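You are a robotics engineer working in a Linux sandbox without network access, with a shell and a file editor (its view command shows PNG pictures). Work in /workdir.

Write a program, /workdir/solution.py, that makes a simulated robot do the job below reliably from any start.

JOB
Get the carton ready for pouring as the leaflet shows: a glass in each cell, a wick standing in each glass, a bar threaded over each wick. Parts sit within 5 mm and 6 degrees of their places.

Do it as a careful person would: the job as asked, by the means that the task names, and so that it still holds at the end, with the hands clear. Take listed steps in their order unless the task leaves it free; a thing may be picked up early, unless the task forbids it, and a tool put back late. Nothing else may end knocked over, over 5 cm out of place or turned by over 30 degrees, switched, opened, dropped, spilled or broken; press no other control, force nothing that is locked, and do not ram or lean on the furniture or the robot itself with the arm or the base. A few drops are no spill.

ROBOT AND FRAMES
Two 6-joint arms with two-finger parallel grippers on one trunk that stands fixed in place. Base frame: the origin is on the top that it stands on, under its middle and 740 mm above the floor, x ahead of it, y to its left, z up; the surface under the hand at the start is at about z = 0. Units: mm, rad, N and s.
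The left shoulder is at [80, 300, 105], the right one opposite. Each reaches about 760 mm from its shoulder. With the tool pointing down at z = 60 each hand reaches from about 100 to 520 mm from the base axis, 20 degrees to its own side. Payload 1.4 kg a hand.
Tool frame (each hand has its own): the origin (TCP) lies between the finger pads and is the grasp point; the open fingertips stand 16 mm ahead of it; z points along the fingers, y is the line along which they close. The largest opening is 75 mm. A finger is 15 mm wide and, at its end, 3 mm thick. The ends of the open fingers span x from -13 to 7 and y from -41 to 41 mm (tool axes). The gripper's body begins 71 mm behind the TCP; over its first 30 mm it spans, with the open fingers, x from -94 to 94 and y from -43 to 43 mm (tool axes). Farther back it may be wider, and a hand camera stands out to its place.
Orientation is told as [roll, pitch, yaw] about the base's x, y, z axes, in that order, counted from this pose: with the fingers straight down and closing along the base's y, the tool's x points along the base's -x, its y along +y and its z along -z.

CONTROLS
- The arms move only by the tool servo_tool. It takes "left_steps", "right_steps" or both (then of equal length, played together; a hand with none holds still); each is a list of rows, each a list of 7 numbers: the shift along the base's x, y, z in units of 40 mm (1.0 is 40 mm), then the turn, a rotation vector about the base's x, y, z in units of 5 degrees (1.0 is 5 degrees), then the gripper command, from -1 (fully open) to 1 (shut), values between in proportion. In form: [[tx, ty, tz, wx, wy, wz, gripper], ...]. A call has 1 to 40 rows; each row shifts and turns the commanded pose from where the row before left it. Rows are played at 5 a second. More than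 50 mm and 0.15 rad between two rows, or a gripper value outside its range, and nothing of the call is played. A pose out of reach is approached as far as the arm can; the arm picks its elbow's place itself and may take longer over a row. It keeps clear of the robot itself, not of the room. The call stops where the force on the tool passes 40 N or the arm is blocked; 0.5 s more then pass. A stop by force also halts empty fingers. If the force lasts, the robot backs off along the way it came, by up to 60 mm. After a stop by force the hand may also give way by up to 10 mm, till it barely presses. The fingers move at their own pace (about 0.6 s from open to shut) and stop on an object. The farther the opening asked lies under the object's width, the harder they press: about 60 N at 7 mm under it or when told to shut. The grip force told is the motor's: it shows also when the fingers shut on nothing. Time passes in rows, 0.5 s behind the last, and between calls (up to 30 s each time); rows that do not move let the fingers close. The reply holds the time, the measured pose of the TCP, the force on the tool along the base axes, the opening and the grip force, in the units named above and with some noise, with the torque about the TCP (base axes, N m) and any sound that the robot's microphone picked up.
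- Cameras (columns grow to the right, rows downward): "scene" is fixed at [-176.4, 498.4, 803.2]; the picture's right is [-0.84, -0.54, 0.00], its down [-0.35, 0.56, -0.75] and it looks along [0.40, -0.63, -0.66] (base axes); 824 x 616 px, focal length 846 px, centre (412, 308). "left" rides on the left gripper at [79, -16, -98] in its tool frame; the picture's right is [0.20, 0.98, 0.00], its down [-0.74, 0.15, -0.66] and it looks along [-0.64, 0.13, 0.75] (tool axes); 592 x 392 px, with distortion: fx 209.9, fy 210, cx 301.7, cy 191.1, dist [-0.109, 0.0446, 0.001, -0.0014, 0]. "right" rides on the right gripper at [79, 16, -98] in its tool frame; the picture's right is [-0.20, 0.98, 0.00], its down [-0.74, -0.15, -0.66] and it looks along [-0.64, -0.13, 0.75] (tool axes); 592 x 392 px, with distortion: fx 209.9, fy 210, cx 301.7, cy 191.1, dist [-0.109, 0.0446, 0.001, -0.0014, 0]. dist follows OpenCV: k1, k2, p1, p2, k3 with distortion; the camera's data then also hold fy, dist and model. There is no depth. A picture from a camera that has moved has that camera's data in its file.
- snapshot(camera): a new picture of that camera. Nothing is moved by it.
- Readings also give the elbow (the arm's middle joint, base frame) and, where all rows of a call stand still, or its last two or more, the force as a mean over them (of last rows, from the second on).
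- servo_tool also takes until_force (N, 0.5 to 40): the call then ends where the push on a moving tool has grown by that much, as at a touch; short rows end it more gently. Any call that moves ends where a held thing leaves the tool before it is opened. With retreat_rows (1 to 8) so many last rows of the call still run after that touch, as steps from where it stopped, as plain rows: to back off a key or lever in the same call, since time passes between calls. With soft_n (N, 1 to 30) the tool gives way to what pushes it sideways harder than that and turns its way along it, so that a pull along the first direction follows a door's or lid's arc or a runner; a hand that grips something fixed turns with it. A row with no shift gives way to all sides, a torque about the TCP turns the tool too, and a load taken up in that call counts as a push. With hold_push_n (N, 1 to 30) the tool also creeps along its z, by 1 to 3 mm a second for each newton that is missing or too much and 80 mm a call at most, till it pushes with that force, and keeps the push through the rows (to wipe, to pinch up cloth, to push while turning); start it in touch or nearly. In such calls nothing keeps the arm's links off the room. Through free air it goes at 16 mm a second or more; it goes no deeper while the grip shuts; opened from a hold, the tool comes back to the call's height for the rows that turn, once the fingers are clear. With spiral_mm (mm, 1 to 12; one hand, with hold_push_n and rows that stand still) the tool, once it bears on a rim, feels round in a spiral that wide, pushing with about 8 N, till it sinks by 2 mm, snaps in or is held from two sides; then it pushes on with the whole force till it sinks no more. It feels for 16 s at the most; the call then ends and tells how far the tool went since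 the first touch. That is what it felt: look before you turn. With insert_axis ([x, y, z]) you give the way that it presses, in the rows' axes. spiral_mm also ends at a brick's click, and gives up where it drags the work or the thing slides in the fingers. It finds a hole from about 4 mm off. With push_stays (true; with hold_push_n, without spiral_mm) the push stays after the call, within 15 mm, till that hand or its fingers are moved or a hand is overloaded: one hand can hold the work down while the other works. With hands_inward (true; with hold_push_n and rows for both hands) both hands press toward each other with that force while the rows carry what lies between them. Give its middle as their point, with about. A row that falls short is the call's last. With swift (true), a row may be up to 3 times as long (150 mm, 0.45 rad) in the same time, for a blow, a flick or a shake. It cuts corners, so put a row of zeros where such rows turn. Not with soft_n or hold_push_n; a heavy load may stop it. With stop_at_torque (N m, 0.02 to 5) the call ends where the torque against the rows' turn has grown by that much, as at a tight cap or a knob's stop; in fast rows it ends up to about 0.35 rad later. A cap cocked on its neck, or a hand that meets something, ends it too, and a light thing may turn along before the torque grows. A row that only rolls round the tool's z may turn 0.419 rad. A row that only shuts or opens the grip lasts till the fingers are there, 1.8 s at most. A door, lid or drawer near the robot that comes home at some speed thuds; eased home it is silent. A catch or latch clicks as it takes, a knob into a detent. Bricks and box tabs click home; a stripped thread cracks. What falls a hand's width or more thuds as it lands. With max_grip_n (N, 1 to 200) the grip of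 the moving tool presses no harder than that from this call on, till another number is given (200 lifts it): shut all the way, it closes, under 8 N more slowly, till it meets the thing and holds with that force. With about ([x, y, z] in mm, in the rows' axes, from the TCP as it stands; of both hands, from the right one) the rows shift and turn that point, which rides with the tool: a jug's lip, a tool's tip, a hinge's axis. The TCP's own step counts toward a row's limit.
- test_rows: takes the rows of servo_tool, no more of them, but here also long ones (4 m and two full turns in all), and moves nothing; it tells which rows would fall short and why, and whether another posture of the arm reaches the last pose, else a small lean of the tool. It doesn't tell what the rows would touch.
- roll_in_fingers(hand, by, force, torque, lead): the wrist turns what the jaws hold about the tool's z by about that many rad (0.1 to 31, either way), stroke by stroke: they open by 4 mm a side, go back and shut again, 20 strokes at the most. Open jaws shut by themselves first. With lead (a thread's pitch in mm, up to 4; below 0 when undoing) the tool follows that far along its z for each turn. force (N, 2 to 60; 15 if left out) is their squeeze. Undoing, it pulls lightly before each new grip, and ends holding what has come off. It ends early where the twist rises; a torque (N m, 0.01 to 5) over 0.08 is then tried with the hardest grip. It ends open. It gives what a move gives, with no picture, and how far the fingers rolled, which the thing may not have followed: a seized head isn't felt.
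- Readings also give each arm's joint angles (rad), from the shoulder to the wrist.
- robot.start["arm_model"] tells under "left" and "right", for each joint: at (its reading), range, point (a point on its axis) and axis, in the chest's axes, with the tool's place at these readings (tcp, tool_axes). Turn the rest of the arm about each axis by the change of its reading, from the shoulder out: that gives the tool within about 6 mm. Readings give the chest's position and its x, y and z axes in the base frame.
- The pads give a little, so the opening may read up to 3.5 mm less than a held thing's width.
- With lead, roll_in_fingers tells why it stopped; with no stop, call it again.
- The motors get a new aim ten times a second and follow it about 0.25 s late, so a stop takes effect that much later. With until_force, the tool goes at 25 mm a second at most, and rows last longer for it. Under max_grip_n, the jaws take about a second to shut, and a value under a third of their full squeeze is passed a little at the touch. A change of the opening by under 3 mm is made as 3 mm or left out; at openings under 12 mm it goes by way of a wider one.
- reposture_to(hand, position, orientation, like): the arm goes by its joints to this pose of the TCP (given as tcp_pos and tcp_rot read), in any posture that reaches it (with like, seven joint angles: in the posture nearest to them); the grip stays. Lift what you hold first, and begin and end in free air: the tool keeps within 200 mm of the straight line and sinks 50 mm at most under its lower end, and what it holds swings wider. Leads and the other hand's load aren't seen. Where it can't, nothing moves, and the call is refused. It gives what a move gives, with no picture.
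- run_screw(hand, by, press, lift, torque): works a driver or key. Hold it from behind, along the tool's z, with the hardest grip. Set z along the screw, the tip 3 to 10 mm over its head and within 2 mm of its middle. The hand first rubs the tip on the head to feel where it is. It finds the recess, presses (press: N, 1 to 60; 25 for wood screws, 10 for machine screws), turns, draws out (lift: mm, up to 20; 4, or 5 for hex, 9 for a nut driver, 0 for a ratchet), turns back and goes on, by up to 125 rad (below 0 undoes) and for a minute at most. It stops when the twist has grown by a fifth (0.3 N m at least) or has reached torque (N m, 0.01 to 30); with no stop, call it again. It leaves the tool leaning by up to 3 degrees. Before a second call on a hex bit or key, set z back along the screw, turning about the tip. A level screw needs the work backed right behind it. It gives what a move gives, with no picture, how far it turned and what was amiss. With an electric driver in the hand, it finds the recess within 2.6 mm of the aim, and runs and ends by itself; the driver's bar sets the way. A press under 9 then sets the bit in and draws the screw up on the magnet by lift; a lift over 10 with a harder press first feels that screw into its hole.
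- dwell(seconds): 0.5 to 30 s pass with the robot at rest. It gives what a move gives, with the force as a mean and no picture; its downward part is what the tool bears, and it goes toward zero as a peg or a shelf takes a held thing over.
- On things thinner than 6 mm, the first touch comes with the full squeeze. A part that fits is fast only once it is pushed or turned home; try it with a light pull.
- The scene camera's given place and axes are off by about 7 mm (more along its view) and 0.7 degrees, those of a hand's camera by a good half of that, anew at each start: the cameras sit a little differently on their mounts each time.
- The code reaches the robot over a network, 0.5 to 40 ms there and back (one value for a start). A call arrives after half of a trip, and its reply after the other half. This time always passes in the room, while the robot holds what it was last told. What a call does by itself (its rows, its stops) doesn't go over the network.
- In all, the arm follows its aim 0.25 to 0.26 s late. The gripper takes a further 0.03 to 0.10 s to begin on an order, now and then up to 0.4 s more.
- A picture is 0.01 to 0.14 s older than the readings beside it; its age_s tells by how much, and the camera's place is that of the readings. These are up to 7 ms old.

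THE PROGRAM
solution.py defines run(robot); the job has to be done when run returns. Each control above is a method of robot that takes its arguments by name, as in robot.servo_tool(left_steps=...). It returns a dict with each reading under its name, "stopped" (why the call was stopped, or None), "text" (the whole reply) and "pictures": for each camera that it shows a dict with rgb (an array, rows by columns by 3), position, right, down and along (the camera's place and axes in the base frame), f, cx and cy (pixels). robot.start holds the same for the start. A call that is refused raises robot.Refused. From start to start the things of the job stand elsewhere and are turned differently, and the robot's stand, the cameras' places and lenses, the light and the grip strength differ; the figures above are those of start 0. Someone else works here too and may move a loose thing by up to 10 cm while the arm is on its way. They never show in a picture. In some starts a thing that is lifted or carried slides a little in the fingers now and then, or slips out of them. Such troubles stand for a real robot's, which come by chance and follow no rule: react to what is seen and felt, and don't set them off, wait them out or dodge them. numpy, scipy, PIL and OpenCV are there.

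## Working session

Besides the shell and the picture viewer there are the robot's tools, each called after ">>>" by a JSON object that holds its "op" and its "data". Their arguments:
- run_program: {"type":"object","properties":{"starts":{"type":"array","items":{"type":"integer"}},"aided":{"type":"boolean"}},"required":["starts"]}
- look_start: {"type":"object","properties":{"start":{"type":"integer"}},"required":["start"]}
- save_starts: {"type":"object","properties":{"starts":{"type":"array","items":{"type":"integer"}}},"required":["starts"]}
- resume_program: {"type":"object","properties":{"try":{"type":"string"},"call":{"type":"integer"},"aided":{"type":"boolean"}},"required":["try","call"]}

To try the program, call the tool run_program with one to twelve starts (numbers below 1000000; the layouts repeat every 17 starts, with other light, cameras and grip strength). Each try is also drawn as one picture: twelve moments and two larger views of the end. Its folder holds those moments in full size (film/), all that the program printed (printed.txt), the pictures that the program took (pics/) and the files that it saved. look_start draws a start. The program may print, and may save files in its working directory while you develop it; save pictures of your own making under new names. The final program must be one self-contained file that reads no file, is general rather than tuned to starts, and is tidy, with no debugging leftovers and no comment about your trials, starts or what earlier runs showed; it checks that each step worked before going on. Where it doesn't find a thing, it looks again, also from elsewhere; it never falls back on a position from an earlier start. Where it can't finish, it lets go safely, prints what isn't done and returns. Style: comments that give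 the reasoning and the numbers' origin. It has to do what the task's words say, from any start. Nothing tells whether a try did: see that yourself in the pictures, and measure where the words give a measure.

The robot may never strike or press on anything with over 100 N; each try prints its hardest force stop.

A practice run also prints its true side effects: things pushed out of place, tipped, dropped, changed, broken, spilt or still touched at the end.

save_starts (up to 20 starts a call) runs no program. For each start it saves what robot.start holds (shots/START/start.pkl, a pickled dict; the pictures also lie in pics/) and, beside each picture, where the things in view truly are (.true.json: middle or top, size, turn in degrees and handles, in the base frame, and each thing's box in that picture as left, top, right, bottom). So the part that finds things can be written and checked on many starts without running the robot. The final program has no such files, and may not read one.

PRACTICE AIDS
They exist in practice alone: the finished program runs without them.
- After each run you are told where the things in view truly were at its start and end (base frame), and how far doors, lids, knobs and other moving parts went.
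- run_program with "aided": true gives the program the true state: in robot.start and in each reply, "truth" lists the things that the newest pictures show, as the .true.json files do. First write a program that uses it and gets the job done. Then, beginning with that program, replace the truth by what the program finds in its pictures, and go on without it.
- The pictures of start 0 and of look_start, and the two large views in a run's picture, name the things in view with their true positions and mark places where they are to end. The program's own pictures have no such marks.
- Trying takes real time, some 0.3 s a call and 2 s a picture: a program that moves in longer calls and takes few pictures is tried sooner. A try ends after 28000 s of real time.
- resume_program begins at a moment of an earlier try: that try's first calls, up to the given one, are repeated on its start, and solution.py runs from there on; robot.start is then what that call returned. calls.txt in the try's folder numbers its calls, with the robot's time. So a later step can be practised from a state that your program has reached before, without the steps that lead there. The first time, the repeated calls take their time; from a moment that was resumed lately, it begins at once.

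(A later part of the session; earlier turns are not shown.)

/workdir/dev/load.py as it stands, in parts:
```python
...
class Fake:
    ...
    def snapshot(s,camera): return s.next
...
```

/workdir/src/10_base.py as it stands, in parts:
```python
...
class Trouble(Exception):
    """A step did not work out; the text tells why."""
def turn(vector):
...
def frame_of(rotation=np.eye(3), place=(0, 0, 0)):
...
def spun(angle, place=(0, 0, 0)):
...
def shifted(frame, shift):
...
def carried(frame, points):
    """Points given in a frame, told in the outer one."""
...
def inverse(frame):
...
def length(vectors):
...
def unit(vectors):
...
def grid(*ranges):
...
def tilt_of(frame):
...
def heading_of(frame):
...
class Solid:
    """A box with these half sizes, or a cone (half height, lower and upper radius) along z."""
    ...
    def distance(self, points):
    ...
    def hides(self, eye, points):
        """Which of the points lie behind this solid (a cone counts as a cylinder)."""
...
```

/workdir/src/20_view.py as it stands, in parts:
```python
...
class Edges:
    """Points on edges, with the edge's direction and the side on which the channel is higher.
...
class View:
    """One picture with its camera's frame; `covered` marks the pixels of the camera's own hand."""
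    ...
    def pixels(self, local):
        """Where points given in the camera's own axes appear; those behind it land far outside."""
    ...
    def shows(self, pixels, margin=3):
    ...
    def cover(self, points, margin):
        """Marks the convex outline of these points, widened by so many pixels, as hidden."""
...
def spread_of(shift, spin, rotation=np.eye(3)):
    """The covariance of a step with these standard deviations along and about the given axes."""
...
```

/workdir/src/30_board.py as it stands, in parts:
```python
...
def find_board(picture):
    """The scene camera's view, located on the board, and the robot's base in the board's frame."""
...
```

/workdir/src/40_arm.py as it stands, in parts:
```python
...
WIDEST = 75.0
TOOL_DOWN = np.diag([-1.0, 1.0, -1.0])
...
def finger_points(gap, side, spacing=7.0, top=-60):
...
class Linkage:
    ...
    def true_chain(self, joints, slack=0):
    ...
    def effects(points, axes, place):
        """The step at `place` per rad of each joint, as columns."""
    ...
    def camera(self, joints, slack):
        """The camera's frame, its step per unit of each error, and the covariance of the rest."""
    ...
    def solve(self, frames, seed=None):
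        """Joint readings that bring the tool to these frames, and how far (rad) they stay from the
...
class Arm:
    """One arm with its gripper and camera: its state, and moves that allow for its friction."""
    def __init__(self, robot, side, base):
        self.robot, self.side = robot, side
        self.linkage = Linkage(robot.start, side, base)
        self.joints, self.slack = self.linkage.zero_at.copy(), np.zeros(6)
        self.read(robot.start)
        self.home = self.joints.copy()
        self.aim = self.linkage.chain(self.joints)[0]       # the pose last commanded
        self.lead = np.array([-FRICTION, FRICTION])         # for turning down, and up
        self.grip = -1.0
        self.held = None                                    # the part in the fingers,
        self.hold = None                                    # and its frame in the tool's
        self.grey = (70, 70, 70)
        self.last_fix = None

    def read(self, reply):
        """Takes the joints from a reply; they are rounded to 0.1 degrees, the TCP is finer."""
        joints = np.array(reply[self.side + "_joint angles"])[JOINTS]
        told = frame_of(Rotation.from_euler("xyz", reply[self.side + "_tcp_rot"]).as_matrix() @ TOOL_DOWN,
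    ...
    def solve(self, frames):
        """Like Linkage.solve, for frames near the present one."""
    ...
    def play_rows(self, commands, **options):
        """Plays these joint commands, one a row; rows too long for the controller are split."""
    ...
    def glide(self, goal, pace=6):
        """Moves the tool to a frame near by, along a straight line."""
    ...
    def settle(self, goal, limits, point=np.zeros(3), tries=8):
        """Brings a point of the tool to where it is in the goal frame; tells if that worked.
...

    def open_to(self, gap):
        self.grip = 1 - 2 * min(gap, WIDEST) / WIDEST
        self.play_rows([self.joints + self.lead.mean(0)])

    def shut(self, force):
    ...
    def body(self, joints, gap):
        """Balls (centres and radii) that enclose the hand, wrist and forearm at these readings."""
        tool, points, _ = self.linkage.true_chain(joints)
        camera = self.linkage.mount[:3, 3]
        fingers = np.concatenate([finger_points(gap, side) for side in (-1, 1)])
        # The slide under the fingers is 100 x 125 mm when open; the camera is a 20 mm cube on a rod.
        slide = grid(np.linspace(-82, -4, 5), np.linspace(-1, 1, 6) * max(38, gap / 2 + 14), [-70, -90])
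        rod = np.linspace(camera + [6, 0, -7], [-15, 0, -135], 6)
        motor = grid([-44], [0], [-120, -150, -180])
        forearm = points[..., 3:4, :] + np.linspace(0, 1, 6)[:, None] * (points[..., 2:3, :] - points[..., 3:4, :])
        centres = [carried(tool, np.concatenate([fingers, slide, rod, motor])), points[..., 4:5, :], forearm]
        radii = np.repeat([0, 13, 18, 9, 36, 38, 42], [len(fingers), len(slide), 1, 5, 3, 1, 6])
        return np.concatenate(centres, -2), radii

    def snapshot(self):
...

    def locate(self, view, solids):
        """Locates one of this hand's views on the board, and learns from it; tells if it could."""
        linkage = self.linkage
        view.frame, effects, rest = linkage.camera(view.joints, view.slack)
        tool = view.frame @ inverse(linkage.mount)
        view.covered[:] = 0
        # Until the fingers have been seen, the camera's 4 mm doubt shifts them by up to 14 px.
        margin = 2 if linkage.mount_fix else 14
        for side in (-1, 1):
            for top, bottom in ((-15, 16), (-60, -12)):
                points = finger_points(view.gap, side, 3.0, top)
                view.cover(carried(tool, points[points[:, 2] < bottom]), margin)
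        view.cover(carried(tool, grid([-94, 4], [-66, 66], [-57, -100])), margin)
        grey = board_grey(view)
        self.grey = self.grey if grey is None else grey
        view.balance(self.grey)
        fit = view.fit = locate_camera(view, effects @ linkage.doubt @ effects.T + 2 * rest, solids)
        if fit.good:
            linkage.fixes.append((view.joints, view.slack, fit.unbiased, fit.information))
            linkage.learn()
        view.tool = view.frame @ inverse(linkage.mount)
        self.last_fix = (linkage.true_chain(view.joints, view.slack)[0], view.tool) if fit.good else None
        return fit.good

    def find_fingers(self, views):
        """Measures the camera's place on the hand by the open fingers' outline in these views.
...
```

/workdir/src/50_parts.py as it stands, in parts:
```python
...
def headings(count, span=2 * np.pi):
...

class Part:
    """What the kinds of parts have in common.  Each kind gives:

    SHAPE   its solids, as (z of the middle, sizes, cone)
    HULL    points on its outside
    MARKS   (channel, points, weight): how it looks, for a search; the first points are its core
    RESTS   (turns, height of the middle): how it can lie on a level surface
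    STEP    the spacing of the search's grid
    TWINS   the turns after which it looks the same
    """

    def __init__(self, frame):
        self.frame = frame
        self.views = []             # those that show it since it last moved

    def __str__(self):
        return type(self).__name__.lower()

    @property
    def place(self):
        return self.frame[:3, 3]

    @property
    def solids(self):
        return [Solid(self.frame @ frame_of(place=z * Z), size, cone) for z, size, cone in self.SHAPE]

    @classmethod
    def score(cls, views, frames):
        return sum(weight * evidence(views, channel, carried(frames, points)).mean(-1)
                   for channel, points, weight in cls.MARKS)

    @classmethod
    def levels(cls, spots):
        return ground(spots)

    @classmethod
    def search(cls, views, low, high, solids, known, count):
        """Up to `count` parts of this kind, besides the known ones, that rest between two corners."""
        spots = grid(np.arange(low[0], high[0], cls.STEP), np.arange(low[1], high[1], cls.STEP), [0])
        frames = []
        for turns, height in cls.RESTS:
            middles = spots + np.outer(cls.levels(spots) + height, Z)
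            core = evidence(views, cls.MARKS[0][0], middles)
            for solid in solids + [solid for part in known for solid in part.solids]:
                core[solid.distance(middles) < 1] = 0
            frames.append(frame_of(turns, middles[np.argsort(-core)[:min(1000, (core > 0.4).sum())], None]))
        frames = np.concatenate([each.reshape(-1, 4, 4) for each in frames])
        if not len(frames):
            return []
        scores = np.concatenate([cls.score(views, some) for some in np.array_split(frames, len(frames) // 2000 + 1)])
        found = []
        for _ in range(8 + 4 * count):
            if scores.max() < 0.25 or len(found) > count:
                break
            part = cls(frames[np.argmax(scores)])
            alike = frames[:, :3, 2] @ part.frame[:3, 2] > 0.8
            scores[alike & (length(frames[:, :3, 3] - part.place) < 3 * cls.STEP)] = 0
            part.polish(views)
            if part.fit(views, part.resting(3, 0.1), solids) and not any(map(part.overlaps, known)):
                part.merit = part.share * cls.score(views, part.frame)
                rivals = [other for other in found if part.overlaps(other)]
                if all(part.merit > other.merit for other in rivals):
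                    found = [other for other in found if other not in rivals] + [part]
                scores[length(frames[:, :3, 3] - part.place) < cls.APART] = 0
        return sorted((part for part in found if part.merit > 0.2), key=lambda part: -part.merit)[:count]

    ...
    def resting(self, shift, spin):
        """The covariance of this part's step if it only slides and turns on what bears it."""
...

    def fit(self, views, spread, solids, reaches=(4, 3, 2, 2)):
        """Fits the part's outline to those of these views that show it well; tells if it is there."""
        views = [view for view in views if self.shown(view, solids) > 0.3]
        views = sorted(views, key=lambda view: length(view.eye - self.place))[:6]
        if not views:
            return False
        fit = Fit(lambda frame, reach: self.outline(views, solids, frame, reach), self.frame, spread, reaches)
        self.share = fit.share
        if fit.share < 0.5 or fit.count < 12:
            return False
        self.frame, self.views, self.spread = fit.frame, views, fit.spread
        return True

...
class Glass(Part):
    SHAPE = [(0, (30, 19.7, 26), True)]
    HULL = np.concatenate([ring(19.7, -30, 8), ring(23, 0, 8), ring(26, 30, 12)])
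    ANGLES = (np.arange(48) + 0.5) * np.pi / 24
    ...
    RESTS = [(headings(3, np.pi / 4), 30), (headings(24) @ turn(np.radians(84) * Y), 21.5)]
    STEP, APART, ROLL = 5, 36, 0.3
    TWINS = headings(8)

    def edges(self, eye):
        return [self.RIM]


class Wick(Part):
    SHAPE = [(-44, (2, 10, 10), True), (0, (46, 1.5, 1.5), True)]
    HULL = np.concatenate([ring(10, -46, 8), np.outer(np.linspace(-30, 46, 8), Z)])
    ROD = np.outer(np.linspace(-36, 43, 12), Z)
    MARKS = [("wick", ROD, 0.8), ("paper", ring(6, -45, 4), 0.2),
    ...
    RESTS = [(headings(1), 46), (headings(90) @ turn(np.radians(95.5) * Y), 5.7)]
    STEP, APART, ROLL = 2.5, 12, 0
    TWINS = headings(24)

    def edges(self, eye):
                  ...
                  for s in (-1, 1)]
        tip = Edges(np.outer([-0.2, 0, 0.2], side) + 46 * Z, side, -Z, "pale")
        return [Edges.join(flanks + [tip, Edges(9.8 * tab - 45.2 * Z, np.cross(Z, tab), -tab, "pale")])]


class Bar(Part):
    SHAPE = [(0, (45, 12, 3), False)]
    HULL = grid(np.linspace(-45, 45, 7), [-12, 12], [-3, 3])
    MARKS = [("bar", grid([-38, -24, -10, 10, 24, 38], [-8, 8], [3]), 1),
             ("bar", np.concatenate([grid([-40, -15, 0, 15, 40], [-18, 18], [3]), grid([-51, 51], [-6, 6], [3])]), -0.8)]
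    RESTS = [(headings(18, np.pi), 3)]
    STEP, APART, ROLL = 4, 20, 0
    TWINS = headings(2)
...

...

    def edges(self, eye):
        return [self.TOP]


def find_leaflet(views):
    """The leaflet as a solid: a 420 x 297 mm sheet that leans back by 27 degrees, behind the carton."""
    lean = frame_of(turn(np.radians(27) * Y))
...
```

```bash
cd /workdir && python3 - <<'EOF'
p='src/50_parts.py'; s=open(p).read()
s=s.replace("if fit.share < 0.5 or fit.count < 12:","if fit.share < least or fit.count < 12:")
s=s.replace("def fit(self, views, spread, solids, reaches=(4, 3, 2, 2)):","def fit(self, views, spread, solids, reaches=(4, 3, 2, 2), least=0.5):")
s=s.replace("if part.fit(views, part.resting(3, 0.1), solids) and not any(map(part.overlaps, known)):",
"if part.fit(views, part.resting(3, 0.1), solids, least=cls.SHARE) and not any(map(part.overlaps, known)):")
s=s.replace("STEP, APART, ROLL = 5, 36, 0.3","STEP, APART, ROLL, SHARE = 5, 36, 0.3, 0.5\n    WIDTH, OPENING, RELEASE, FORCE = 50, 75, 64, 25")
s=s.replace("STEP, APART, ROLL = 2.5, 12, 0","STEP, APART, ROLL, SHARE = 2.5, 12, 0, 0.62\n    WIDTH, OPENING, RELEASE, FORCE = 2.6, 36, 26, 12")
s=s.replace("STEP, APART, ROLL = 4, 20, 0","STEP, APART, ROLL, SHARE = 4, 20, 0, 0.75\n    WIDTH, OPENING, RELEASE, FORCE = 24, 46, 33, 18")
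s=s.replace('''    def edges(self, eye):
        return [self.RIM]
''','''    def edges(self, eye):
        return [self.RIM]

    def grips(self):
        if self.upright:
            return grips_on(self.spins(), [21], [-15, -5, 5, 15, 25], [(-3, 0, 0)])
        return grips_on(self.spins(), [10, 19], [-55, -45, -35, -25, 20, 30, 40, 50, 60, 70], [(-3, 0, 0), (-3, 0, 4)])
''')
s=s.replace('''Edges(9.8 * tab - 45.2 * Z, np.cross(Z, tab), -tab, "pale")])]
''','''Edges(9.8 * tab - 45.2 * Z, np.cross(Z, tab), -tab, "pale")])]

    def grips(self):
        if self.upright:
            return grips_on(self.spins(), [35], [-5, 5, 15, 25], [(-1, 0, 7)])
        return grips_on(self.spins(), [-20, -5, 10], [-55, -45, -35, 45, 55, 65], [(2, 0, 12), (0, 0, 13.5)])
''')
s=s.replace('''        return [self.TOP]
''','''        return [self.TOP]

    def grips(self):
        return grips_on([0, np.pi], [0], [-5, 5, 15, 25], [(0, 0, 10.5), (0, 0, 13), (0, 0, 15)])
''')
s=s.replace('''    @property
    def solids(self):
        return [Solid(self.frame @''','''    @property
    def upright(self):
        return tilt_of(self.frame) < 0.6

    @property
    def top(self):
        return carried(self.frame, self.HULL)[:, 2].max()

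    def spins(self):
        """The turns about a round part's axis at which the fingers can close level."""
        if self.upright:
            return np.arange(24) * np.pi / 12
        return np.arctan2(self.frame[2, 1], self.frame[2, 0]) + np.array([0, np.pi])

    @property
    def solids(self):
        return [Solid(self.frame @''')
s=s.replace('''class Part:
''','''def grips_on(spins, heights, tilts, pinches):
    """Frames of the tool in a part's frame, and a cost of each.

    The fingers close across the part's z axis at these heights, with the given point of the tool
    on that axis.  They point down that axis but for the tilt (degrees, away from the camera).
    The first of the pinches is the best one.
    """
    options = grid(spins, heights, np.radians(tilts), range(len(pinches)))
    tools = (spun(options[:, 0], np.outer(options[:, 1], Z)) @ frame_of(turn(np.outer(-options[:, 2], Y)) @ TOOL_DOWN)
             @ frame_of(place=-np.array(pinches, float)[options[:, 3].astype(int)]))
    return tools, 2 * np.abs(options[:, 2] - 0.1) + options[:, 3]


class Part:
''')
s=s.replace("        self.views = []             # those that show it since it last moved\n","        self.views = []             # those that show it since it last moved\n        self.cell = None            # the cell's y, once it has been put there\n")
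open(p,'w').write(s)

p='src/40_arm.py'; s=open(p).read()
s=s.replace('''        radii = np.repeat([0, 13, 18, 9, 36, 38, 42], [len(fingers), len(slide), 1, 5, 3, 1, 6])
        return np.concatenate(centres, -2), radii
''','''        # All but the fingers are padded by 4 mm.
        radii = np.repeat([0, 17, 22, 13, 40, 42, 46], [len(fingers), len(slide), 1, 5, 3, 1, 6])
        return np.concatenate(centres, -2), radii

    @property
    def shoulder(self):
        return self.linkage.true_chain(self.joints)[1][1]

    @property
    def column(self):
        """The arm's foot with the shoulder on it."""
        return Solid(self.linkage.base @ frame_of(place=self.linkage.points[0] * [1, 1, 0] + 75 * Z), (75, 52, 52), True)

    @property
    def solids(self):
        """The whole arm, roughly, for the other one to keep clear of."""
        tool, points, _ = self.linkage.true_chain(self.joints)
        links = [Solid(frame_of(turn(np.arccos(unit(b - a)[2]) * unit(np.cross(Z, b - a))), (a + b) / 2),
                       (length(b - a) / 2 + 50, 60, 60), True) for a, b in (points[1:3], points[2:4])]
        return [self.column, Solid(tool @ frame_of(place=(0, 0, -92)), (95, 66, 108))] + links

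    def raised(self, tools, height, pivots):
        """These frames lifted and tipped as the shoulder alone would, but with the pivots going straight up.

        The wrist cannot bend enough to point straight down above z = 125; this way it need not.
        """
        way = (pivots - self.shoulder) * [1, 1, 0]
        height = np.asarray(height, float)[..., None]
        tipped = turn(np.cross(way, Z) * height / length(way)[..., None] ** 2)
        return frame_of(tipped, pivots + height * Z) @ frame_of(place=-pivots) @ tools
''')
s=s.replace('''        view.covered[:] = 0
        # Until the fingers have been seen, the camera's 4 mm doubt shifts them by up to 14 px.
        margin = 2 if linkage.mount_fix else 14
        for side in (-1, 1):
            for top, bottom in ((-15, 16), (-60, -12)):
                points = finger_points(view.gap, side, 3.0, top)
                view.cover(carried(tool, points[points[:, 2] < bottom]), margin)
        view.cover(carried(tool, grid([-94, 4], [-66, 66], [-57, -100])), margin)
''','''        self.cover_hand(view, view.gap)
''')
s=s.replace("        tool = view.frame @ inverse(linkage.mount)\n        self.cover_hand","        self.cover_hand")
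s=s.replace('''    def locate(self, view, solids):''','''    def cover_hand(self, view, gap):
        tool = view.frame @ inverse(self.linkage.mount)
        view.covered[:] = 0
        # Until the fingers have been seen, the camera's 4 mm doubt shifts them by up to 14 px.
        margin = 2 if self.linkage.mount_fix else 14
        for side in (-1, 1):
            for top, bottom in ((-15, 16), (-60, -12)):
                points = finger_points(gap, side, 3.0, top)
                view.cover(carried(tool, points[points[:, 2] < bottom]), margin)
        view.cover(carried(tool, grid([-94, 4], [-66, 66], [-57, -100])), margin)

    def locate(self, view, solids):''')
s=s.replace("        self.home = self.joints.copy()\n","")
s=s.replace("        self.last_fix = None\n\n","        self.last_fix = None\n        self.lens = View(robot.start[\"pictures\"][side], np.eye(4))\n        self.cover_hand(self.lens, WIDEST)\n\n",1)
open(p,'w').write(s)
EOF
cat > src/60_room.py <<'EOF'
# ------------------------------------------------------------------------------------------------
# The room: what stands where, and how to move and look about in it
# ------------------------------------------------------------------------------------------------

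TRAVEL_MARGIN = 15.0        # the tool strays up to 8 mm from a path at travelling pace
REACH_MARGIN = 0.04         # rad that each joint keeps from its ends, for the friction's lead
WORK_AREA = (-260, -450), (300, 560)


class Room:
    def __init__(self, robot):
        base = find_board(robot.start["pictures"]["scene"])[1]
        self.arms = [Arm(robot, side, base) for side in ("left", "right")]
        self.parts = []
        # Until the hands have looked: wherever the leaflet may stand, and a layer higher than the wicks.
        self.leaflet = Solid(frame_of(turn(np.radians(27) * Y), (235, 0, 60)), (63, 290, 230))
        self.unseen = [Solid.between((-600, -900, 0), (600, 900, 125))]

    def blinds(self, but=None):
        """What hides things from the cameras."""
        return [CARTON] + [solid for part in self.parts if part is not but for solid in part.solids]

    def obstacles(self, arm, but=None):
        other, = (each for each in self.arms if each is not arm)
        mast = Solid(arm.linkage.base @ frame_of(place=350 * Z), (350, 58, 58), True)
        parts = [solid for part in self.parts if part not in (but, arm.held) for solid in part.solids]
        return ([TABLE, BOARD, CARTON, self.leaflet, mast, arm.column] + STOPS + RAILS + other.solids + parts
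                + self.unseen)

    @staticmethod
    def clearance(arm, joints, gap, solids, load=None):
        """How far the arm stays from the solids at these readings; load: points in the tool's frame."""
        centres, radii = arm.body(joints, gap)
        if load is not None:
            centres = np.concatenate([centres, carried(arm.linkage.true_chain(joints)[0], load)], -2)
            radii = np.concatenate([radii, np.zeros(load.shape[-2])])
        return np.min([(solid.distance(centres) - radii).min(-1) for solid in solids], 0)

    def travel(self, arm, goal):
        """Takes the arm to these readings by the cheapest of some hundred ways that is clear.

        A way rises by the shoulder, crosses by a point in between, and comes down again.  With a
        load it is kept low and beside other things, in case the load should fall.
        """
        solids, ends = self.obstacles(arm), np.array([arm.joints, goal])
        load = carried(arm.hold, arm.held.HULL) if arm.held else None
        tools, points, axes = arm.linkage.true_chain(ends)
        rise = arm.linkage.effects(points, axes, tools[:, :3, 3])[:, 2, 1]
        chance, count = np.random.default_rng(0), 400
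        lifts = np.maximum(chance.uniform(60, 300, (count, 1)) - tools[:, 2, 3], 0) * (chance.random((count, 2)) < 0.8)
        upper = ends + (lifts / rise)[..., None] * np.eye(6)[1]
        stray = chance.normal(size=(count, 6)) * [0.2, 0.25, 0.3, 0.2, 0, 0] * chance.random((count, 1)) ** 2 * 2
        share = chance.uniform(0.2, 0.8, (count, 1))
        between = share * upper[:, 0] + (1 - share) * upper[:, 1] + stray
        knots = np.stack([0 * between + ends[0], upper[:, 0], between, upper[:, 1], 0 * between + ends[1]], 1)
        knots[0] = np.linspace(*ends, 5)
        knots[:, 1:-1] = np.clip(knots[:, 1:-1], *(arm.linkage.limits + [[REACH_MARGIN], [-REACH_MARGIN]]))

        def points_of(ways, each):
            shares = np.arange(1, each + 1)[:, None] / each
            dense = ways[..., :-1, None, :] + shares * np.diff(ways, axis=-2)[..., None, :]
            dense = np.concatenate([ways[..., :1, :], dense.reshape(ways.shape[:-2] + (-1, 6))], -2)
            frames = arm.linkage.true_chain(dense)[0]
            steps = np.maximum(length(np.diff(frames[..., :3, 3], axis=-2)), 100 * length(np.diff(dense, axis=-2)))
            return dense, frames, steps

        _, frames, steps = points_of(knots, 4)
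        price = np.ones(steps.shape)
        if arm.held:
            middles = (frames[:, 1:] @ arm.hold)[..., :3, 3]
            below = np.min([solid.distance(middles * [1, 1, 0] + 28 * Z) for solid in self.blinds(arm.held)], 0)
            price += middles[..., 2] / 100 + 3 * np.exp(-np.maximum(below, 0) / 25)
        at_ends = self.clearance(arm, ends, arm.gap, solids, load)
        for way in knots[np.argsort((price * steps).sum(1))]:
            for each in (4, 24):
                dense, _, steps = points_of(way, each)
                gone = np.concatenate([[0], np.cumsum(steps)])
                # The ends may be tighter than the margin; the way has to get clear of them soon.
                needed = np.minimum(np.minimum(at_ends[0] + 0.2 * gone, at_ends[1] + 0.2 * gone[::-1]) - 1.5, TRAVEL_MARGIN)
                needed = np.minimum(np.minimum(at_ends[0] + 0.2 * gone, at_ends[1] + 0.2 * (gone[-1] - gone)) - 1.5, TRAVEL_MARGIN)
                if (self.clearance(arm, dense, arm.gap, solids, load) < needed).any():
                    break
            else:
                return arm.follow(way[1:], 20 if arm.held else 28)
        raise Trouble(f"there is no clear way for the {arm.side} arm")

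    def park(self, arm):
        """Draws the hand back and up, to its own side."""
        outward = 1 if arm.side == "left" else -1
        tool = (arm.linkage.base @ spun(0.35 * outward, arm.linkage.points[0] * [1, 1, 0])
                @ frame_of(turn(-0.6 * Y) @ TOOL_DOWN, (250, 0, 210)))
        joints = arm.linkage.solve(tool)[0]
        if np.abs(joints - arm.joints).max() > 0.1:
            self.travel(arm, joints)

    def make_room_for(self, arm):
        for other in self.arms:
            if other is not arm:
                self.park(other)

    def look(self, arm):
        view = arm.snapshot()
        if arm.held:
            arm.held.frame = arm.tool @ arm.hold
        view.located = arm.locate(view, self.blinds())
        return view

    def viewpoints(self, arm, points, count):
        """Readings from which the hand's camera sees these points best, and how well (0 to 1) it does."""
        options = grid(np.radians(np.arange(-80, 81, 10)), [190, 260, 330, 400], [(165)], np.radians(np.arange(-100, 101, 40)))
        tools = (arm.linkage.base @ spun(options[:, 0], arm.linkage.points[0] * [1, 1, 0])
                 @ frame_of(turn(-0.3 * Y), options[:, [1, 0, 2]] * [1, 0, 1]) @ spun(options[:, 3]) @ frame_of(TOOL_DOWN))
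        # Beyond the table's part that the job takes up, anything may stand.
        tools = tools[(np.abs(tools[:, 1, 3] - 60) < 480)]
        joints, room = arm.linkage.solve(tools)
        joints, tools = joints[room > REACH_MARGIN], tools[room > REACH_MARGIN]
        clear = self.clearance(arm, joints, WIDEST, self.obstacles(arm)) > TRAVEL_MARGIN
        joints, cameras = joints[clear], tools[clear] @ arm.linkage.mount
        local = carried(inverse(cameras), points)
        worth = arm.lens.shows(arm.lens.pixels(local), 15) * np.minimum(240 / length(local), 1) ** 2
        for solid in self.blinds() + [self.leaflet]:
            if solid.distance(points).min() > 0:
                worth *= [1 - 0.8 * solid.hides(camera[:3, 3], points) for camera in cameras]
        # A view counts only if enough of the board's edges are in it to locate it.
        edges = carried(inverse(cameras), BOLD_EDGES.points)
        worth *= np.minimum((arm.lens.shows(arm.lens.pixels(edges)) & (length(edges) < 450)).sum(1) / 120, 1)[:, None]
        wanted, chosen = np.ones(len(points)), []
        while len(chosen) < count and worth.any():
            best = np.argmax(worth @ wanted)
            chosen.append(joints[best])
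            wanted *= 1 - 0.75 * worth[best]
            # Views from near one place tell the same.
            worth *= np.minimum(length(cameras[:, :3, 3] - cameras[best, :3, 3]) / 110, 1)[:, None]
        return chosen, 1 - wanted.mean()

    def tour(self, arm, stops):
        """Looks from each of these readings, going to the nearest one next."""
        self.make_room_for(arm)
        arm.open_to(WIDEST)
        views = []
        while stops:
            self.travel(arm, stops.pop(np.argmin([length((stop - arm.joints) * [2, 1, 1, 1, 1, 0.6]) for stop in stops])))
            views.append(self.look(arm))
        return views

    def survey(self):
        """Each hand looks over its side of the table; that also calibrates the arms."""
        spots = grid(np.arange(-220, 261, 30), np.arange(-400, 501, 30), [30])
        spots = spots[self.leaflet.distance(spots) > 0]
        views = []
        for arm in self.arms:
            near = spots[(length(spots - arm.shoulder) < 500) & (length(spots - arm.shoulder) > 130)]
            own = self.tour(arm, self.viewpoints(arm, near, 8)[0])
            arm.find_fingers(own)
            for view in own + own:
                view.located = arm.locate(view, [])
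            views += [view for view in own if view.located]
        return views
EOF
cat > src/70_job.py <<'EOF'
# ------------------------------------------------------------------------------------------------
# The job
# ------------------------------------------------------------------------------------------------

GLASS_FLOOR = 5.0


class Job(Room):
    def rate(self, arm, tools, lifts, pivots, gap, solids):
        """The cost of working at each of these tool frames: infinite if the arm cannot, or not safely."""
        costs = np.full(len(tools), np.inf)
        low, room = arm.linkage.solve(tools)
        able = np.flatnonzero(room > REACH_MARGIN)
        if len(able):
            high, room_above = arm.linkage.solve(arm.raised(tools, lifts, pivots)[able], low[able])
            room = np.minimum(room[able], room_above)
            ground_room = self.clearance(arm, low[able], gap, solids[:2])
            clear = np.min([self.clearance(arm, joints, gap, solids[2:])
                            for joints in (low[able], (low[able] + high) / 2, high)], 0)
            costs[able] = np.where((room > REACH_MARGIN) & (clear > 1.5) & (ground_room > 0.3),
                                   4 * np.exp(-room / 0.12) + 12 * np.exp(-clear / 4) + np.abs(low[able, 4] - np.pi / 2), np.inf)
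        return costs

    @staticmethod
    def hover_height(part, tools):
        """How far above these frames the fingertips are 15 mm clear of the part's top."""
        return part.top + 15 + 16 - tools[..., 2, 3]

    def plan(self, part, goals, prices, lift):
        """The cheapest way to bring the part to one of the goals: cost, arm, grip and goal."""
        grips, grip_costs = part.grips()
        tools, best = part.frame @ grips, (np.inf, None, None, None)
        for arm in self.arms:
            solids = self.obstacles(arm, part, alone=True)
            costs = grip_costs + self.rate(arm, tools, self.hover_height(part, tools), tools[:, :3, 3], part.OPENING, solids)
            some = np.argsort(costs)[:min(max(2000 // len(goals), 8), np.isfinite(costs).sum())]
            if len(some):
                ends = (goals[:, None] @ grips[some]).reshape(-1, 4, 4)
                pivots = np.repeat(carried(goals, part.FOOT[None])[:, 0], len(some), 0)
                totals = (self.rate(arm, ends, lift, pivots, part.RELEASE, solids).reshape(len(goals), -1)
                          + costs[some] + prices[:, None])
                goal, grip = np.unravel_index(np.argmin(totals), totals.shape)
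                best = min(best, (totals.min(), arm, grips[some[grip]], goals[goal]), key=lambda plan: plan[0])
        return best

    def see_held(self, arm):
        """Looks, and measures the held part in the fingers."""
        view, part = self.look(arm), arm.held
        part.frame = view.tool @ arm.hold
        spread = spread_of((4, 1, 4), (0.05, 0.15, 0.1), view.tool[:3, :3])
        if not part.fit([view], spread, [], (8, 5, 3, 2, 2)):
            raise Trouble(f"the {part} is not seen in the fingers")
        arm.hold = inverse(view.tool) @ part.frame
        return view

    def pick(self, arm, part, grip):
        self.make_room_for(arm)
        arm.open_to(part.OPENING)
        tool = part.frame @ grip
        height = self.hover_height(part, tool)
        self.travel(arm, arm.linkage.solve(arm.raised(tool, height, tool[:3, 3]))[0])
        for above in (5, 0):
            view = self.look(arm)
            if not part.fit([view], part.resting(3, 0.1), self.blinds(part), (6, 4, 3, 2, 2)):
                raise Trouble(f"the {part} is not where it was")
            tool = part.frame @ grip
            arm.glide(shifted(tool, above * Z))
        arm.settle(tool, (1.2, 1.2, 0.04))
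        arm.hold = inverse(arm.tool) @ part.frame
        arm.shut(part.FORCE)
        arm.held = part
        foot = carried(part.frame, part.FOOT[None])[0]
        arm.glide(arm.raised(arm.tool, 25, foot))
        self.see_held(arm)

    def put(self, arm, goals, prices, lift):
        part = arm.held
        tools, feet = goals @ inverse(arm.hold), carried(goals, part.FOOT[None])[:, 0]
        costs = self.rate(arm, tools, lift, feet, part.RELEASE, self.obstacles(arm)) + prices
        if not np.isfinite(costs.min()):
            raise Trouble(f"the {part} cannot be put down as it is held")
        best = np.argmin(costs)
        goal, foot = goals[best], feet[best]
        self.travel(arm, arm.linkage.solve(arm.raised(tools[best], lift, foot))[0])
        if isinstance(part, Bar):
            self.thread(arm, goal)
        else:
            for above in (lift - 8, 8, 0):
                self.see_held(arm)
                tool = arm.raised(goal @ inverse(arm.hold), above, foot)
                arm.glide(tool)
                arm.settle(tool, (1.5 if above > 8 else 1.0, 2 if above else 1, 0.03), carried(arm.hold, part.FOOT[None])[0])
        self.see_held(arm)
        arm.open_to(part.RELEASE)
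        arm.held = None
        height = self.hover_height(part, arm.tool) + (32 if isinstance(part, Bar) else 0)
        arm.glide(arm.raised(arm.tool, height, arm.tool[:3, 3]))
        view = self.look(arm)
        if not part.fit([view], part.resting(2, 0.1), []):
            raise Trouble(f"the {part} is not seen where it was put")
        return best

    def thread(self, arm, goal):
        bar = arm.held
        wick = min((part for part in self.parts if isinstance(part, Wick)), key=lambda part: length(part.place - goal[:3, 3]))
        tip = carried(wick.frame, 46 * Z[None])[0]
        for _ in range(6):
            self.see_held(arm)
            mouth = carried(arm.hold, bar.FOOT[None])[0]
            foot = carried(goal, bar.FOOT[None])[0]
            tool = arm.raised(goal @ inverse(arm.hold), tip[2] + 5 - foot[2], foot)
            tool = shifted(tool, (tip - foot) * [1, 1, 0])
            miss = carried(arm.tool, mouth[None])[0] - carried(tool, mouth[None])[0]
            print("   thread miss", miss.round(2))
            if length(miss[:2]) < 0.6 and abs(miss[2]) < 2.5:
                break
            arm.settle(tool, (0.4, 2, 0.04), mouth)
        for height in (tip[2] - 12, foot[2] + 6):
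            arm.lower(height, mouth)
            self.see_held(arm)
            print("   lowered", bar.place - tip)
        arm.settle(goal @ inverse(arm.hold), (1.5, 1, 0.03), mouth)

    def places_for(self, kind):
        """The frames in which a part of this kind may go next, their costs and cells, and the lift before."""
        done = [part.cell for part in self.parts if isinstance(part, kind)]
        goals, prices, cells = [], [], []
        for cell in (cell for cell in CELLS if cell not in done):
            there = {type(part): part for part in self.parts if part.cell == cell}
            if kind is Glass:
                place = np.array([0, cell, CELL_FLOOR + 30])
            elif kind is Wick:
                place = np.append(there[Glass].place[:2] / 2 + [0, cell / 2], CELL_FLOOR + GLASS_FLOOR + 46)
            else:
                place = np.append(there[Wick].place[:2], CELL_FLOOR + 63)
            goals.append(frame_of(kind.TWINS, place))
            cells += [cell] * len(kind.TWINS)
        return np.concatenate(goals), np.zeros(len(cells)), cells, kind.LIFT

    def spare_places(self, part):
        """Upright frames on free spots of the board, where the arm that is nearest the carton works well."""
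        shoulder = min((arm.shoulder for arm in self.arms), key=length)
        spots = grid(np.arange(-120, 121, 20), np.arange(-340, 341, 20), [BOARD_TOP + part.RESTS[0][1]])
        free = np.min([solid.distance(spots) for solid in self.blinds(part) + RAILS + [self.leaflet]], 0)
        reach = length(spots - shoulder)
        prices = 6 * np.exp(-free / 30) + np.abs(reach - 330) / 60 + length(spots - part.place) / 100
        prices[(free < 45) | (reach > 470)] = np.inf
        best = np.argsort(prices)[:8]
        turns = headings(12)
        return frame_of(turns, spots[best, None]).reshape(-1, 4, 4), np.repeat(prices[best], len(turns)), 25

    def move_one(self, kind):
        loose = [part for part in self.parts if isinstance(part, kind) and part.cell is None]
        goals, prices, cells, lift = self.places_for(kind)
        part = min(loose, key=lambda part: length(part.place - min((arm.shoulder for arm in self.arms), key=length)))
        cost, arm, grip, goal = self.plan(part, goals, prices, lift)
        if not np.isfinite(cost):
            goals, prices, lift = self.spare_places(part)
            cells = [None] * len(goals)
            cost, arm, grip, goal = self.plan(part, goals, prices, lift)
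        if not np.isfinite(cost):
            raise Trouble(f"no arm can take the {part}")
        print(part, part.place.round(1), arm.side, round(cost, 1), goal[:3, 3].round(1))
        self.pick(arm, part, grip)
        part.cell = cells[self.put(arm, goals, prices, lift)]

    def do(self):
        views = self.survey()
        self.leaflet, self.unseen = find_leaflet(views), []
        for kind in (Glass, Wick, Bar):
            self.parts += kind.search(views, *WORK_AREA, [CARTON, self.leaflet], self.parts, 4)
        for kind in (Glass, Wick, Bar):
            while any(isinstance(part, kind) and part.cell is None for part in self.parts):
                self.move_one(kind)
        for arm in self.arms:
            self.park(arm)


def run(robot):
    try:
        Job(robot).do()
    except Trouble as trouble:
        print("Not done:", trouble)
EOF
python3 - <<'EOF'
p='/workdir/src/60_room.py'; s=open(p).read()
s=s.replace("                needed = np.minimum(np.minimum(at_ends[0] + 0.2 * gone, at_ends[1] + 0.2 * gone[::-1]) - 1.5, TRAVEL_MARGIN)\n","")
s=s.replace("def obstacles(self, arm, but=None):","def obstacles(self, arm, but=None, alone=False):")
s=s.replace("STOPS + RAILS + other.solids + parts\n                + self.unseen)","STOPS + RAILS + parts + self.unseen\n                + ([other.column] if alone else other.solids))")
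open(p,'w').write(s)
p='/workdir/src/50_parts.py'; s=open(p).read()
s=s.replace("= 50, 75, 64, 25","= 50, 75, 64, 25\n    FOOT, LIFT = -30 * Z, 48")
s=s.replace("= 2.6, 36, 26, 12","= 2.6, 36, 26, 12\n    FOOT, LIFT = -46 * Z, 72")
s=s.replace("= 24, 46, 33, 18","= 24, 46, 33, 18\n    FOOT, LIFT = -3 * Z, 55")
open(p,'w').write(s)
p='/workdir/src/40_arm.py'; s=open(p).read()
s=s.replace('''    def open_to(self, gap):
        self.grip = 1 - 2 * min(gap, WIDEST) / WIDEST
        self.play_rows([self.joints + self.lead.mean(0)])
''','''    def lower(self, height, point):
        """Brings a point of the tool to this height by the shoulder alone.

        The other joints stay stuck, and near the shoulder's height its arc is all but plumb, so
        this is the truest way down that the arm has.
        """
        place, (_, points, axes) = carried(self.tool, point[None])[0], self.linkage.true_chain(self.joints)
        rise = self.linkage.effects(points, axes, place)[2, 1]
        self.follow([self.joints + np.eye(6)[1] * (height - place[2]) / rise], 3)

    def open_to(self, gap):
        grip = 1 - 2 * gap / WIDEST
        if grip != self.grip:
            self.grip = grip
            self.play_rows([self.joints + self.lead.mean(0)] * 3)
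''')
open(p,'w').write(s)
EOF
cat > dev/wrap.py <<'EOF'


# ---- development wrapper ----
import pickle, time, traceback
np.set_printoptions(precision=1, suppress=True, linewidth=200)
_run = run
class Logged:
    def __init__(s, robot):
        s.r = robot; s.start = robot.start; s.Refused = robot.Refused; s.log = [('start', {}, robot.start)]
        s.truth = robot.start.get('truth'); s.clock = 0
    def __getattr__(s, name):
        def call(**k):
            r = getattr(s.r, name)(**k)
            keep = dict(r)
            if r.get('pictures'):
                keep['pictures'] = {c: dict(p, rgb=None, png=cv2.imencode('.png', np.asarray(p['rgb']))[1]) for c, p in r['pictures'].items()}
            s.log.append((name, k, keep)); s.clock = r.get('clock', s.clock)
            if name == 'snapshot': s.truth = r.get('truth')
            if r.get('stopped'): print('  !! call', len(s.log) - 1, 'stopped:', r['stopped'])
            if 'sound' in r and r['sound']: print('  !! call', len(s.log) - 1, 'sound', r['sound'])
            return r
        return call
NAMES = {'glass': 'petal glass', 'wick': 'long wick', 'bar': 'centring bar'}
_fit = Part.fit
VERBOSE = True
def fit_logged(self, views, *a, **k):
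    before = self.frame.copy(); self.share = -1
    ok = _fit(self, views, *a, **k)
    if VERBOSE and len(views) == 1 and ROBOT.truth is not None:
        T = [t for t in ROBOT.truth if t['name'] == NAMES[str(self)]]
        C = [t for t in ROBOT.truth + ROBOT.start['truth'] if t['name'] == 'pouring carton']
        txt = ''
        if T and C:
            P = np.array([t['centre'] for t in T]) - np.array(C[0]['centre']) * [1, 1, 0]; i = np.argmin(length(P - self.place))
            txt = 'err %s true tilt %d yaw %d' % (self.place - P[i], T[i]['tilt'], T[i]['yaw'])
        print('    #%d %s %s %.2f at %s moved %s tilt %.0f yaw %.0f %s' % (len(ROBOT.log) - 1, self, ok, self.share, self.place, self.place - before[:3, 3], np.degrees(tilt_of(self.frame)), np.degrees(heading_of(self.frame)), txt))
    return ok
Part.fit = fit_logged
def run(robot):
    global ROBOT
    ROBOT = Logged(robot); t = time.process_time()
    try: _run(ROBOT)
    except Exception: traceback.print_exc(file=__import__('sys').stdout)
    finally:
        print('calls', len(ROBOT.log), 'pictures', sum(l[0] == 'snapshot' for l in ROBOT.log), 'clock', ROBOT.clock, 'cpu %.0f' % (time.process_time() - t))
        if not getattr(robot, 'fake', False): pickle.dump(ROBOT.log, open('log.pkl', 'wb'))
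EOF
cat > dev/build.sh <<'EOF'
#!/bin/sh
# build.sh [dev]
cd /workdir
first=1; : > solution.py
for f in src/*.py; do
  python3 - "$f" >> solution.py <<'PY'
import sys
print(open(sys.argv[1]).read().rstrip()+"\n\n")
PY
done
python3 - <<'PY'
s=open('/workdir/solution.py').read().rstrip()+"\n"; open('/workdir/solution.py','w').write(s)
PY
[ "$1" = dev ] && cat dev/wrap.py >> solution.py
python3 -m py_compile solution.py && wc -l solution.py
EOF
chmod +x dev/build.sh
cat > dev/dry.py <<'EOF'
# kinematic dry run: no pictures, perception replaced by truth; tests the planners on all layouts
exec(open('/workdir/dev/load.py').read())
class Dry:
    def __init__(s,st): s.start=st
def dry(k,verbose=False):
    st=pickle.load(open(f'/workdir/shots/{k}/start.pkl','rb'))
    job=Job(Dry(st)); T={}
    for f in glob.glob(f'/workdir/shots/{k}/pics/*.true.json'):
        for t in json.load(open(f))['things']: T[t['name'],tuple(t['centre'])]=t
    o=np.array([t['centre'] for t in T.values() if t['name']=='pouring carton'][0])*[1,1,0]
    for a in job.arms:
        a.linkage.given_base=frame_of(place=-o)
        def follow(path,pace,a=a):
            path=np.array(path); P=a.linkage.true_chain(np.vstack([a.joints,path]))[0][:,:3,3]
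            if pace>10 and verbose: print('   travel',a.side,P.round(0).tolist())
            a.joints=path[-1]
            if a.held: a.held.frame=a.tool@a.hold
        a.follow=follow; a.open_to=lambda g,a=a: setattr(a,'gap',g); a.shut=lambda f,a=a: setattr(a,'gap',25)
        a.find_fingers=lambda v:True; a.locate=lambda v,s:True
    class V: pass
    def look(arm):
        v=V(); v.tool=arm.tool; v.located=True
        if arm.held: arm.held.frame=arm.tool@arm.hold
        return v
    job.look=look; Part.fit=lambda *a,**k:True
    t0=time.time(); job.survey(); job.unseen=[]
    lf=[t for t in T.values() if 'leaflet' in t['name']]; c=np.array(lf[0]['centre'])-o if lf else np.array([272,0,0])
    job.leaflet=Solid(frame_of(turn(np.radians(27)*Y),(c[0]-95,c[1],0))@frame_of(place=(60,0,110)),(63,212,190))
    for t in T.values():
        if t['name']=='petal glass':
            R=turn(np.radians(t['yaw'])*Z)@turn(np.radians(t['tilt'])*Y)
            job.parts.append(Glass(frame_of(R,np.array(t['centre'])-o)))
    for x in (-90,-30,30,90): job.parts+=[Wick(frame_of(place=(x,-195,59))),Bar(spun(np.pi/2,(x,-295,28)))]
    print('== start',k,o,sum(isinstance(p,Glass) for p in job.parts),'glasses')
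    try:
        for kind in (Glass,Wick,Bar):
            while any(isinstance(p,kind) and p.cell is None for p in job.parts): job.move_one(kind)
            if kind is Glass:
                for c in CELLS:
                    if c not in [p.cell for p in job.parts]: g=Glass(frame_of(place=(0,c,46))); g.cell=c; job.parts.append(g)
        for a in job.arms: job.park(a)
    except Trouble as e: print('TROUBLE',e)
    print('%.0fs'%(time.time()-t0))
if __name__=='__main__':
    for k in sys.argv[2:]: dry(int(k),sys.argv[1]=='v')
EOF
export OMP_NUM_THREADS=1; python3 dev/dry.py v 0 2>&1 | grep -v "thread miss\|lowered" | cut -c1-170
```

```text
   travel right [[-60.0, -306.0, 122.0], [-60.0, -306.0, 122.0], [-46.0, -274.0, 155.0], [-22.0, -216.0, 212.0], [-22.0, -216.0, 212.0]]
   travel left [[80.0, 466.0, 116.0], [80.0, 466.0, 116.0], [21.0, 468.0, 130.0], [-66.0, 470.0, 167.0], [-66.0, 470.0, 167.0]]
   travel left [[-66.0, 470.0, 167.0], [-66.0, 470.0, 167.0], [-37.0, 429.0, 167.0], [-12.0, 381.0, 167.0], [-12.0, 381.0, 167.0]]
   travel left [[-12.0, 381.0, 167.0], [-12.0, 381.0, 167.0], [22.0, 394.0, 168.0], [69.0, 413.0, 169.0], [69.0, 413.0, 169.0]]
   travel left [[69.0, 413.0, 169.0], [69.0, 413.0, 169.0], [-24.0, 374.0, 167.0], [-111.0, 348.0, 166.0], [-111.0, 348.0, 166.0]]
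   travel left [[-111.0, 348.0, 166.0], [-111.0, 348.0, 166.0], [-82.0, 293.0, 170.0], [-44.0, 217.0, 167.0], [-44.0, 217.0, 167.0]]
   travel left [[-44.0, 217.0, 167.0], [-44.0, 217.0, 167.0], [-95.0, 221.0, 163.0], [-167.0, 226.0, 165.0], [-167.0, 226.0, 165.0]]
   travel left [[-167.0, 226.0, 165.0], [-167.0, 226.0, 165.0], [-148.0, 166.0, 167.0], [-120.0, 94.0, 166.0], [-120.0, 94.0, 166.0]]
   travel left [[-120.0, 94.0, 166.0], [-120.0, 94.0, 166.0], [-74.0, 114.0, 183.0], [1.0, 164.0, 168.0], [1.0, 164.0, 168.0]]
   travel left [[1.0, 164.0, 168.0], [1.0, 164.0, 168.0], [12.0, 357.0, 190.0], [-22.0, 556.0, 212.0], [-22.0, 556.0, 212.0]]
   travel right [[-22.0, -216.0, 212.0], [-25.0, -224.0, 199.0], [-27.0, -234.0, 188.0], [-29.0, -246.0, 177.0], [-31.0, -260.0, 167.0]]
   travel right [[-31.0, -260.0, 167.0], [-31.0, -260.0, 167.0], [-88.0, -309.0, 171.0], [-89.0, -329.0, 166.0], [-89.0, -329.0, 166.0]]
   travel right [[-89.0, -329.0, 166.0], [-89.0, -329.0, 166.0], [-54.0, -322.0, 168.0], [29.0, -295.0, 168.0], [29.0, -295.0, 168.0]]
   travel right [[29.0, -295.0, 168.0], [29.0, -295.0, 168.0], [-26.0, -179.0, 168.0], [-66.0, -130.0, 167.0], [-66.0, -130.0, 167.0]]
   travel right [[-66.0, -130.0, 167.0], [-66.0, -130.0, 167.0], [-74.0, -105.0, 168.0], [-92.0, -35.0, 166.0], [-92.0, -35.0, 166.0]]
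   travel right [[-92.0, -35.0, 166.0], [-92.0, -35.0, 166.0], [-52.0, -31.0, 169.0], [54.0, -17.0, 168.0], [54.0, -17.0, 168.0]]
   travel right [[54.0, -17.0, 168.0], [54.0, -17.0, 168.0], [83.0, -7.0, 169.0], [120.0, 7.0, 169.0], [120.0, 7.0, 169.0]]
   travel right [[120.0, 7.0, 169.0], [120.0, 7.0, 169.0], [-45.0, 57.0, 174.0], [-223.0, 57.0, 164.0], [-223.0, 57.0, 164.0]]
== start 0 [ 315. -170.    0.] 4 glasses
glass [-159.  195.   43.] right 3.2 [ 0. 31. 46.]
   travel right [[-223.0, 57.0, 164.0], [-223.0, 57.0, 164.0], [-190.0, 97.0, 142.0], [-159.0, 192.0, 104.0], [-159.0, 192.0, 104.0]]
   travel right [[-160.0, 188.0, 88.0], [-160.0, 188.0, 88.0], [-49.0, 65.0, 131.0], [-7.0, 24.0, 114.0], [-7.0, 24.0, 114.0]]
glass [-67. 202.  43.] right 3.2 [  0. -31.  46.]
   travel right [[-0.0, 28.0, 107.0], [-0.0, 28.0, 107.0], [-28.0, 110.0, 107.0], [-69.0, 200.0, 104.0], [-69.0, 200.0, 104.0]]
   travel right [[-71.0, 197.0, 88.0], [-73.0, 195.0, 148.0], [-103.0, -40.0, 90.0], [-13.0, -39.0, 147.0], [-9.0, -37.0, 114.0]]
glass [95. 73. 43.] right 3.3 [ 0. 93. 46.]
   travel right [[-0.0, -34.0, 107.0], [-0.0, -34.0, 107.0], [9.0, -21.0, 119.0], [92.0, 73.0, 104.0], [92.0, 73.0, 104.0]]
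   travel right [[89.0, 71.0, 88.0], [89.0, 71.0, 88.0], [78.0, 77.0, 126.0], [-6.0, 85.0, 114.0], [-6.0, 85.0, 114.0]]
glass [ -2. 342.  43.] right 6.0 [  0. -93.  46.]
   travel right [[-0.0, 90.0, 107.0], [-0.0, 90.0, 107.0], [7.0, 142.0, 116.0], [-2.0, 339.0, 104.0], [-2.0, 339.0, 104.0]]
   travel right [[-4.0, 337.0, 87.0], [-4.0, 337.0, 87.0], [70.0, 30.0, 153.0], [-12.0, -96.0, 138.0], [-10.0, -96.0, 113.0]]
wick [ -90. -195.   59.] right 0.6 [  0. -31.  67.]
   travel right [[-0.0, -96.0, 107.0], [-0.0, -96.0, 107.0], [-73.0, -175.0, 135.0], [-92.0, -195.0, 136.0], [-92.0, -195.0, 136.0]]
   travel right [[-104.0, -189.0, 124.0], [-104.0, -189.0, 124.0], [-81.0, -139.0, 180.0], [-23.0, -41.0, 177.0], [-23.0, -41.0, 177.0]]
wick [ -30. -195.   59.] right 0.6 [  0. -93.  67.]
   travel right [[-2.0, -31.0, 144.0], [-2.0, -31.0, 144.0], [-5.0, -95.0, 144.0], [-32.0, -195.0, 136.0], [-32.0, -195.0, 136.0]]
   travel right [[-41.0, -192.0, 125.0], [-41.0, -192.0, 125.0], [-45.0, -145.0, 182.0], [-27.0, -98.0, 176.0], [-27.0, -98.0, 176.0]]
wick [  30. -195.   59.] right 0.6 [-0. 31. 67.]
   travel right [[-2.0, -93.0, 144.0], [-2.0, -93.0, 144.0], [11.0, -121.0, 147.0], [28.0, -195.0, 136.0], [28.0, -195.0, 136.0]]
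   travel right [[21.0, -193.0, 125.0], [21.0, -193.0, 125.0], [36.0, -13.0, 184.0], [-19.0, 18.0, 178.0], [-19.0, 18.0, 178.0]]
wick [  90. -195.   59.] right 0.7 [-0. 93. 67.]
   travel right [[-1.0, 30.0, 144.0], [-1.0, 30.0, 144.0], [24.0, -19.0, 147.0], [87.0, -194.0, 136.0], [87.0, -194.0, 136.0]]
   travel right [[81.0, -193.0, 125.0], [81.0, -193.0, 125.0], [67.0, 37.0, 185.0], [-16.0, 78.0, 178.0], [-16.0, 78.0, 178.0]]
bar [ -90. -295.   28.] right 10.0 [  0. -93.  79.]
   travel right [[-2.0, 91.0, 144.0], [-2.0, 91.0, 144.0], [-38.0, -169.0, 170.0], [-90.0, -294.0, 62.0], [-90.0, -294.0, 62.0]]
   travel right [[-91.0, -292.0, 68.0], [-91.0, -292.0, 68.0], [-34.0, -172.0, 143.0], [-5.0, -94.0, 148.0], [-5.0, -94.0, 148.0]]
bar [ -30. -295.   28.] right 10.1 [  0.  -30.9  79. ]
   travel right [[-1.0, -92.0, 145.0], [-3.0, -92.0, 154.0], [15.0, -204.0, 108.0], [-30.0, -294.0, 62.0], [-30.0, -294.0, 62.0]]
   travel right [[-31.0, -293.0, 68.0], [-30.0, -294.0, 103.0], [-42.0, -211.0, 146.0], [-5.0, -32.0, 148.0], [-5.0, -32.0, 148.0]]
bar [  30. -295.   28.] right 10.1 [-0.  31.1 79. ]
   travel right [[-1.0, -30.0, 145.0], [-1.0, -30.0, 145.0], [38.0, -75.0, 133.0], [30.0, -294.0, 62.0], [30.0, -294.0, 62.0]]
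   travel right [[29.0, -293.0, 68.0], [29.0, -293.0, 68.0], [70.0, -110.0, 176.0], [-4.0, 29.0, 148.0], [-4.0, 29.0, 148.0]]
bar [  90. -295.   28.] right 10.2 [-0.  93.1 79. ]
   travel right [[-1.0, 32.0, 145.0], [-1.0, 32.0, 145.0], [90.0, -199.0, 86.0], [90.0, -294.0, 62.0], [90.0, -294.0, 62.0]]
   travel right [[89.0, -293.0, 68.0], [89.0, -293.0, 68.0], [62.0, 29.0, 145.0], [-3.0, 91.0, 148.0], [-3.0, 91.0, 148.0]]
   travel right [[-2.0, 94.0, 145.0], [-2.0, 94.0, 145.0], [4.0, -53.0, 182.0], [-22.0, -216.0, 212.0], [-22.0, -216.0, 212.0]]
33s
```

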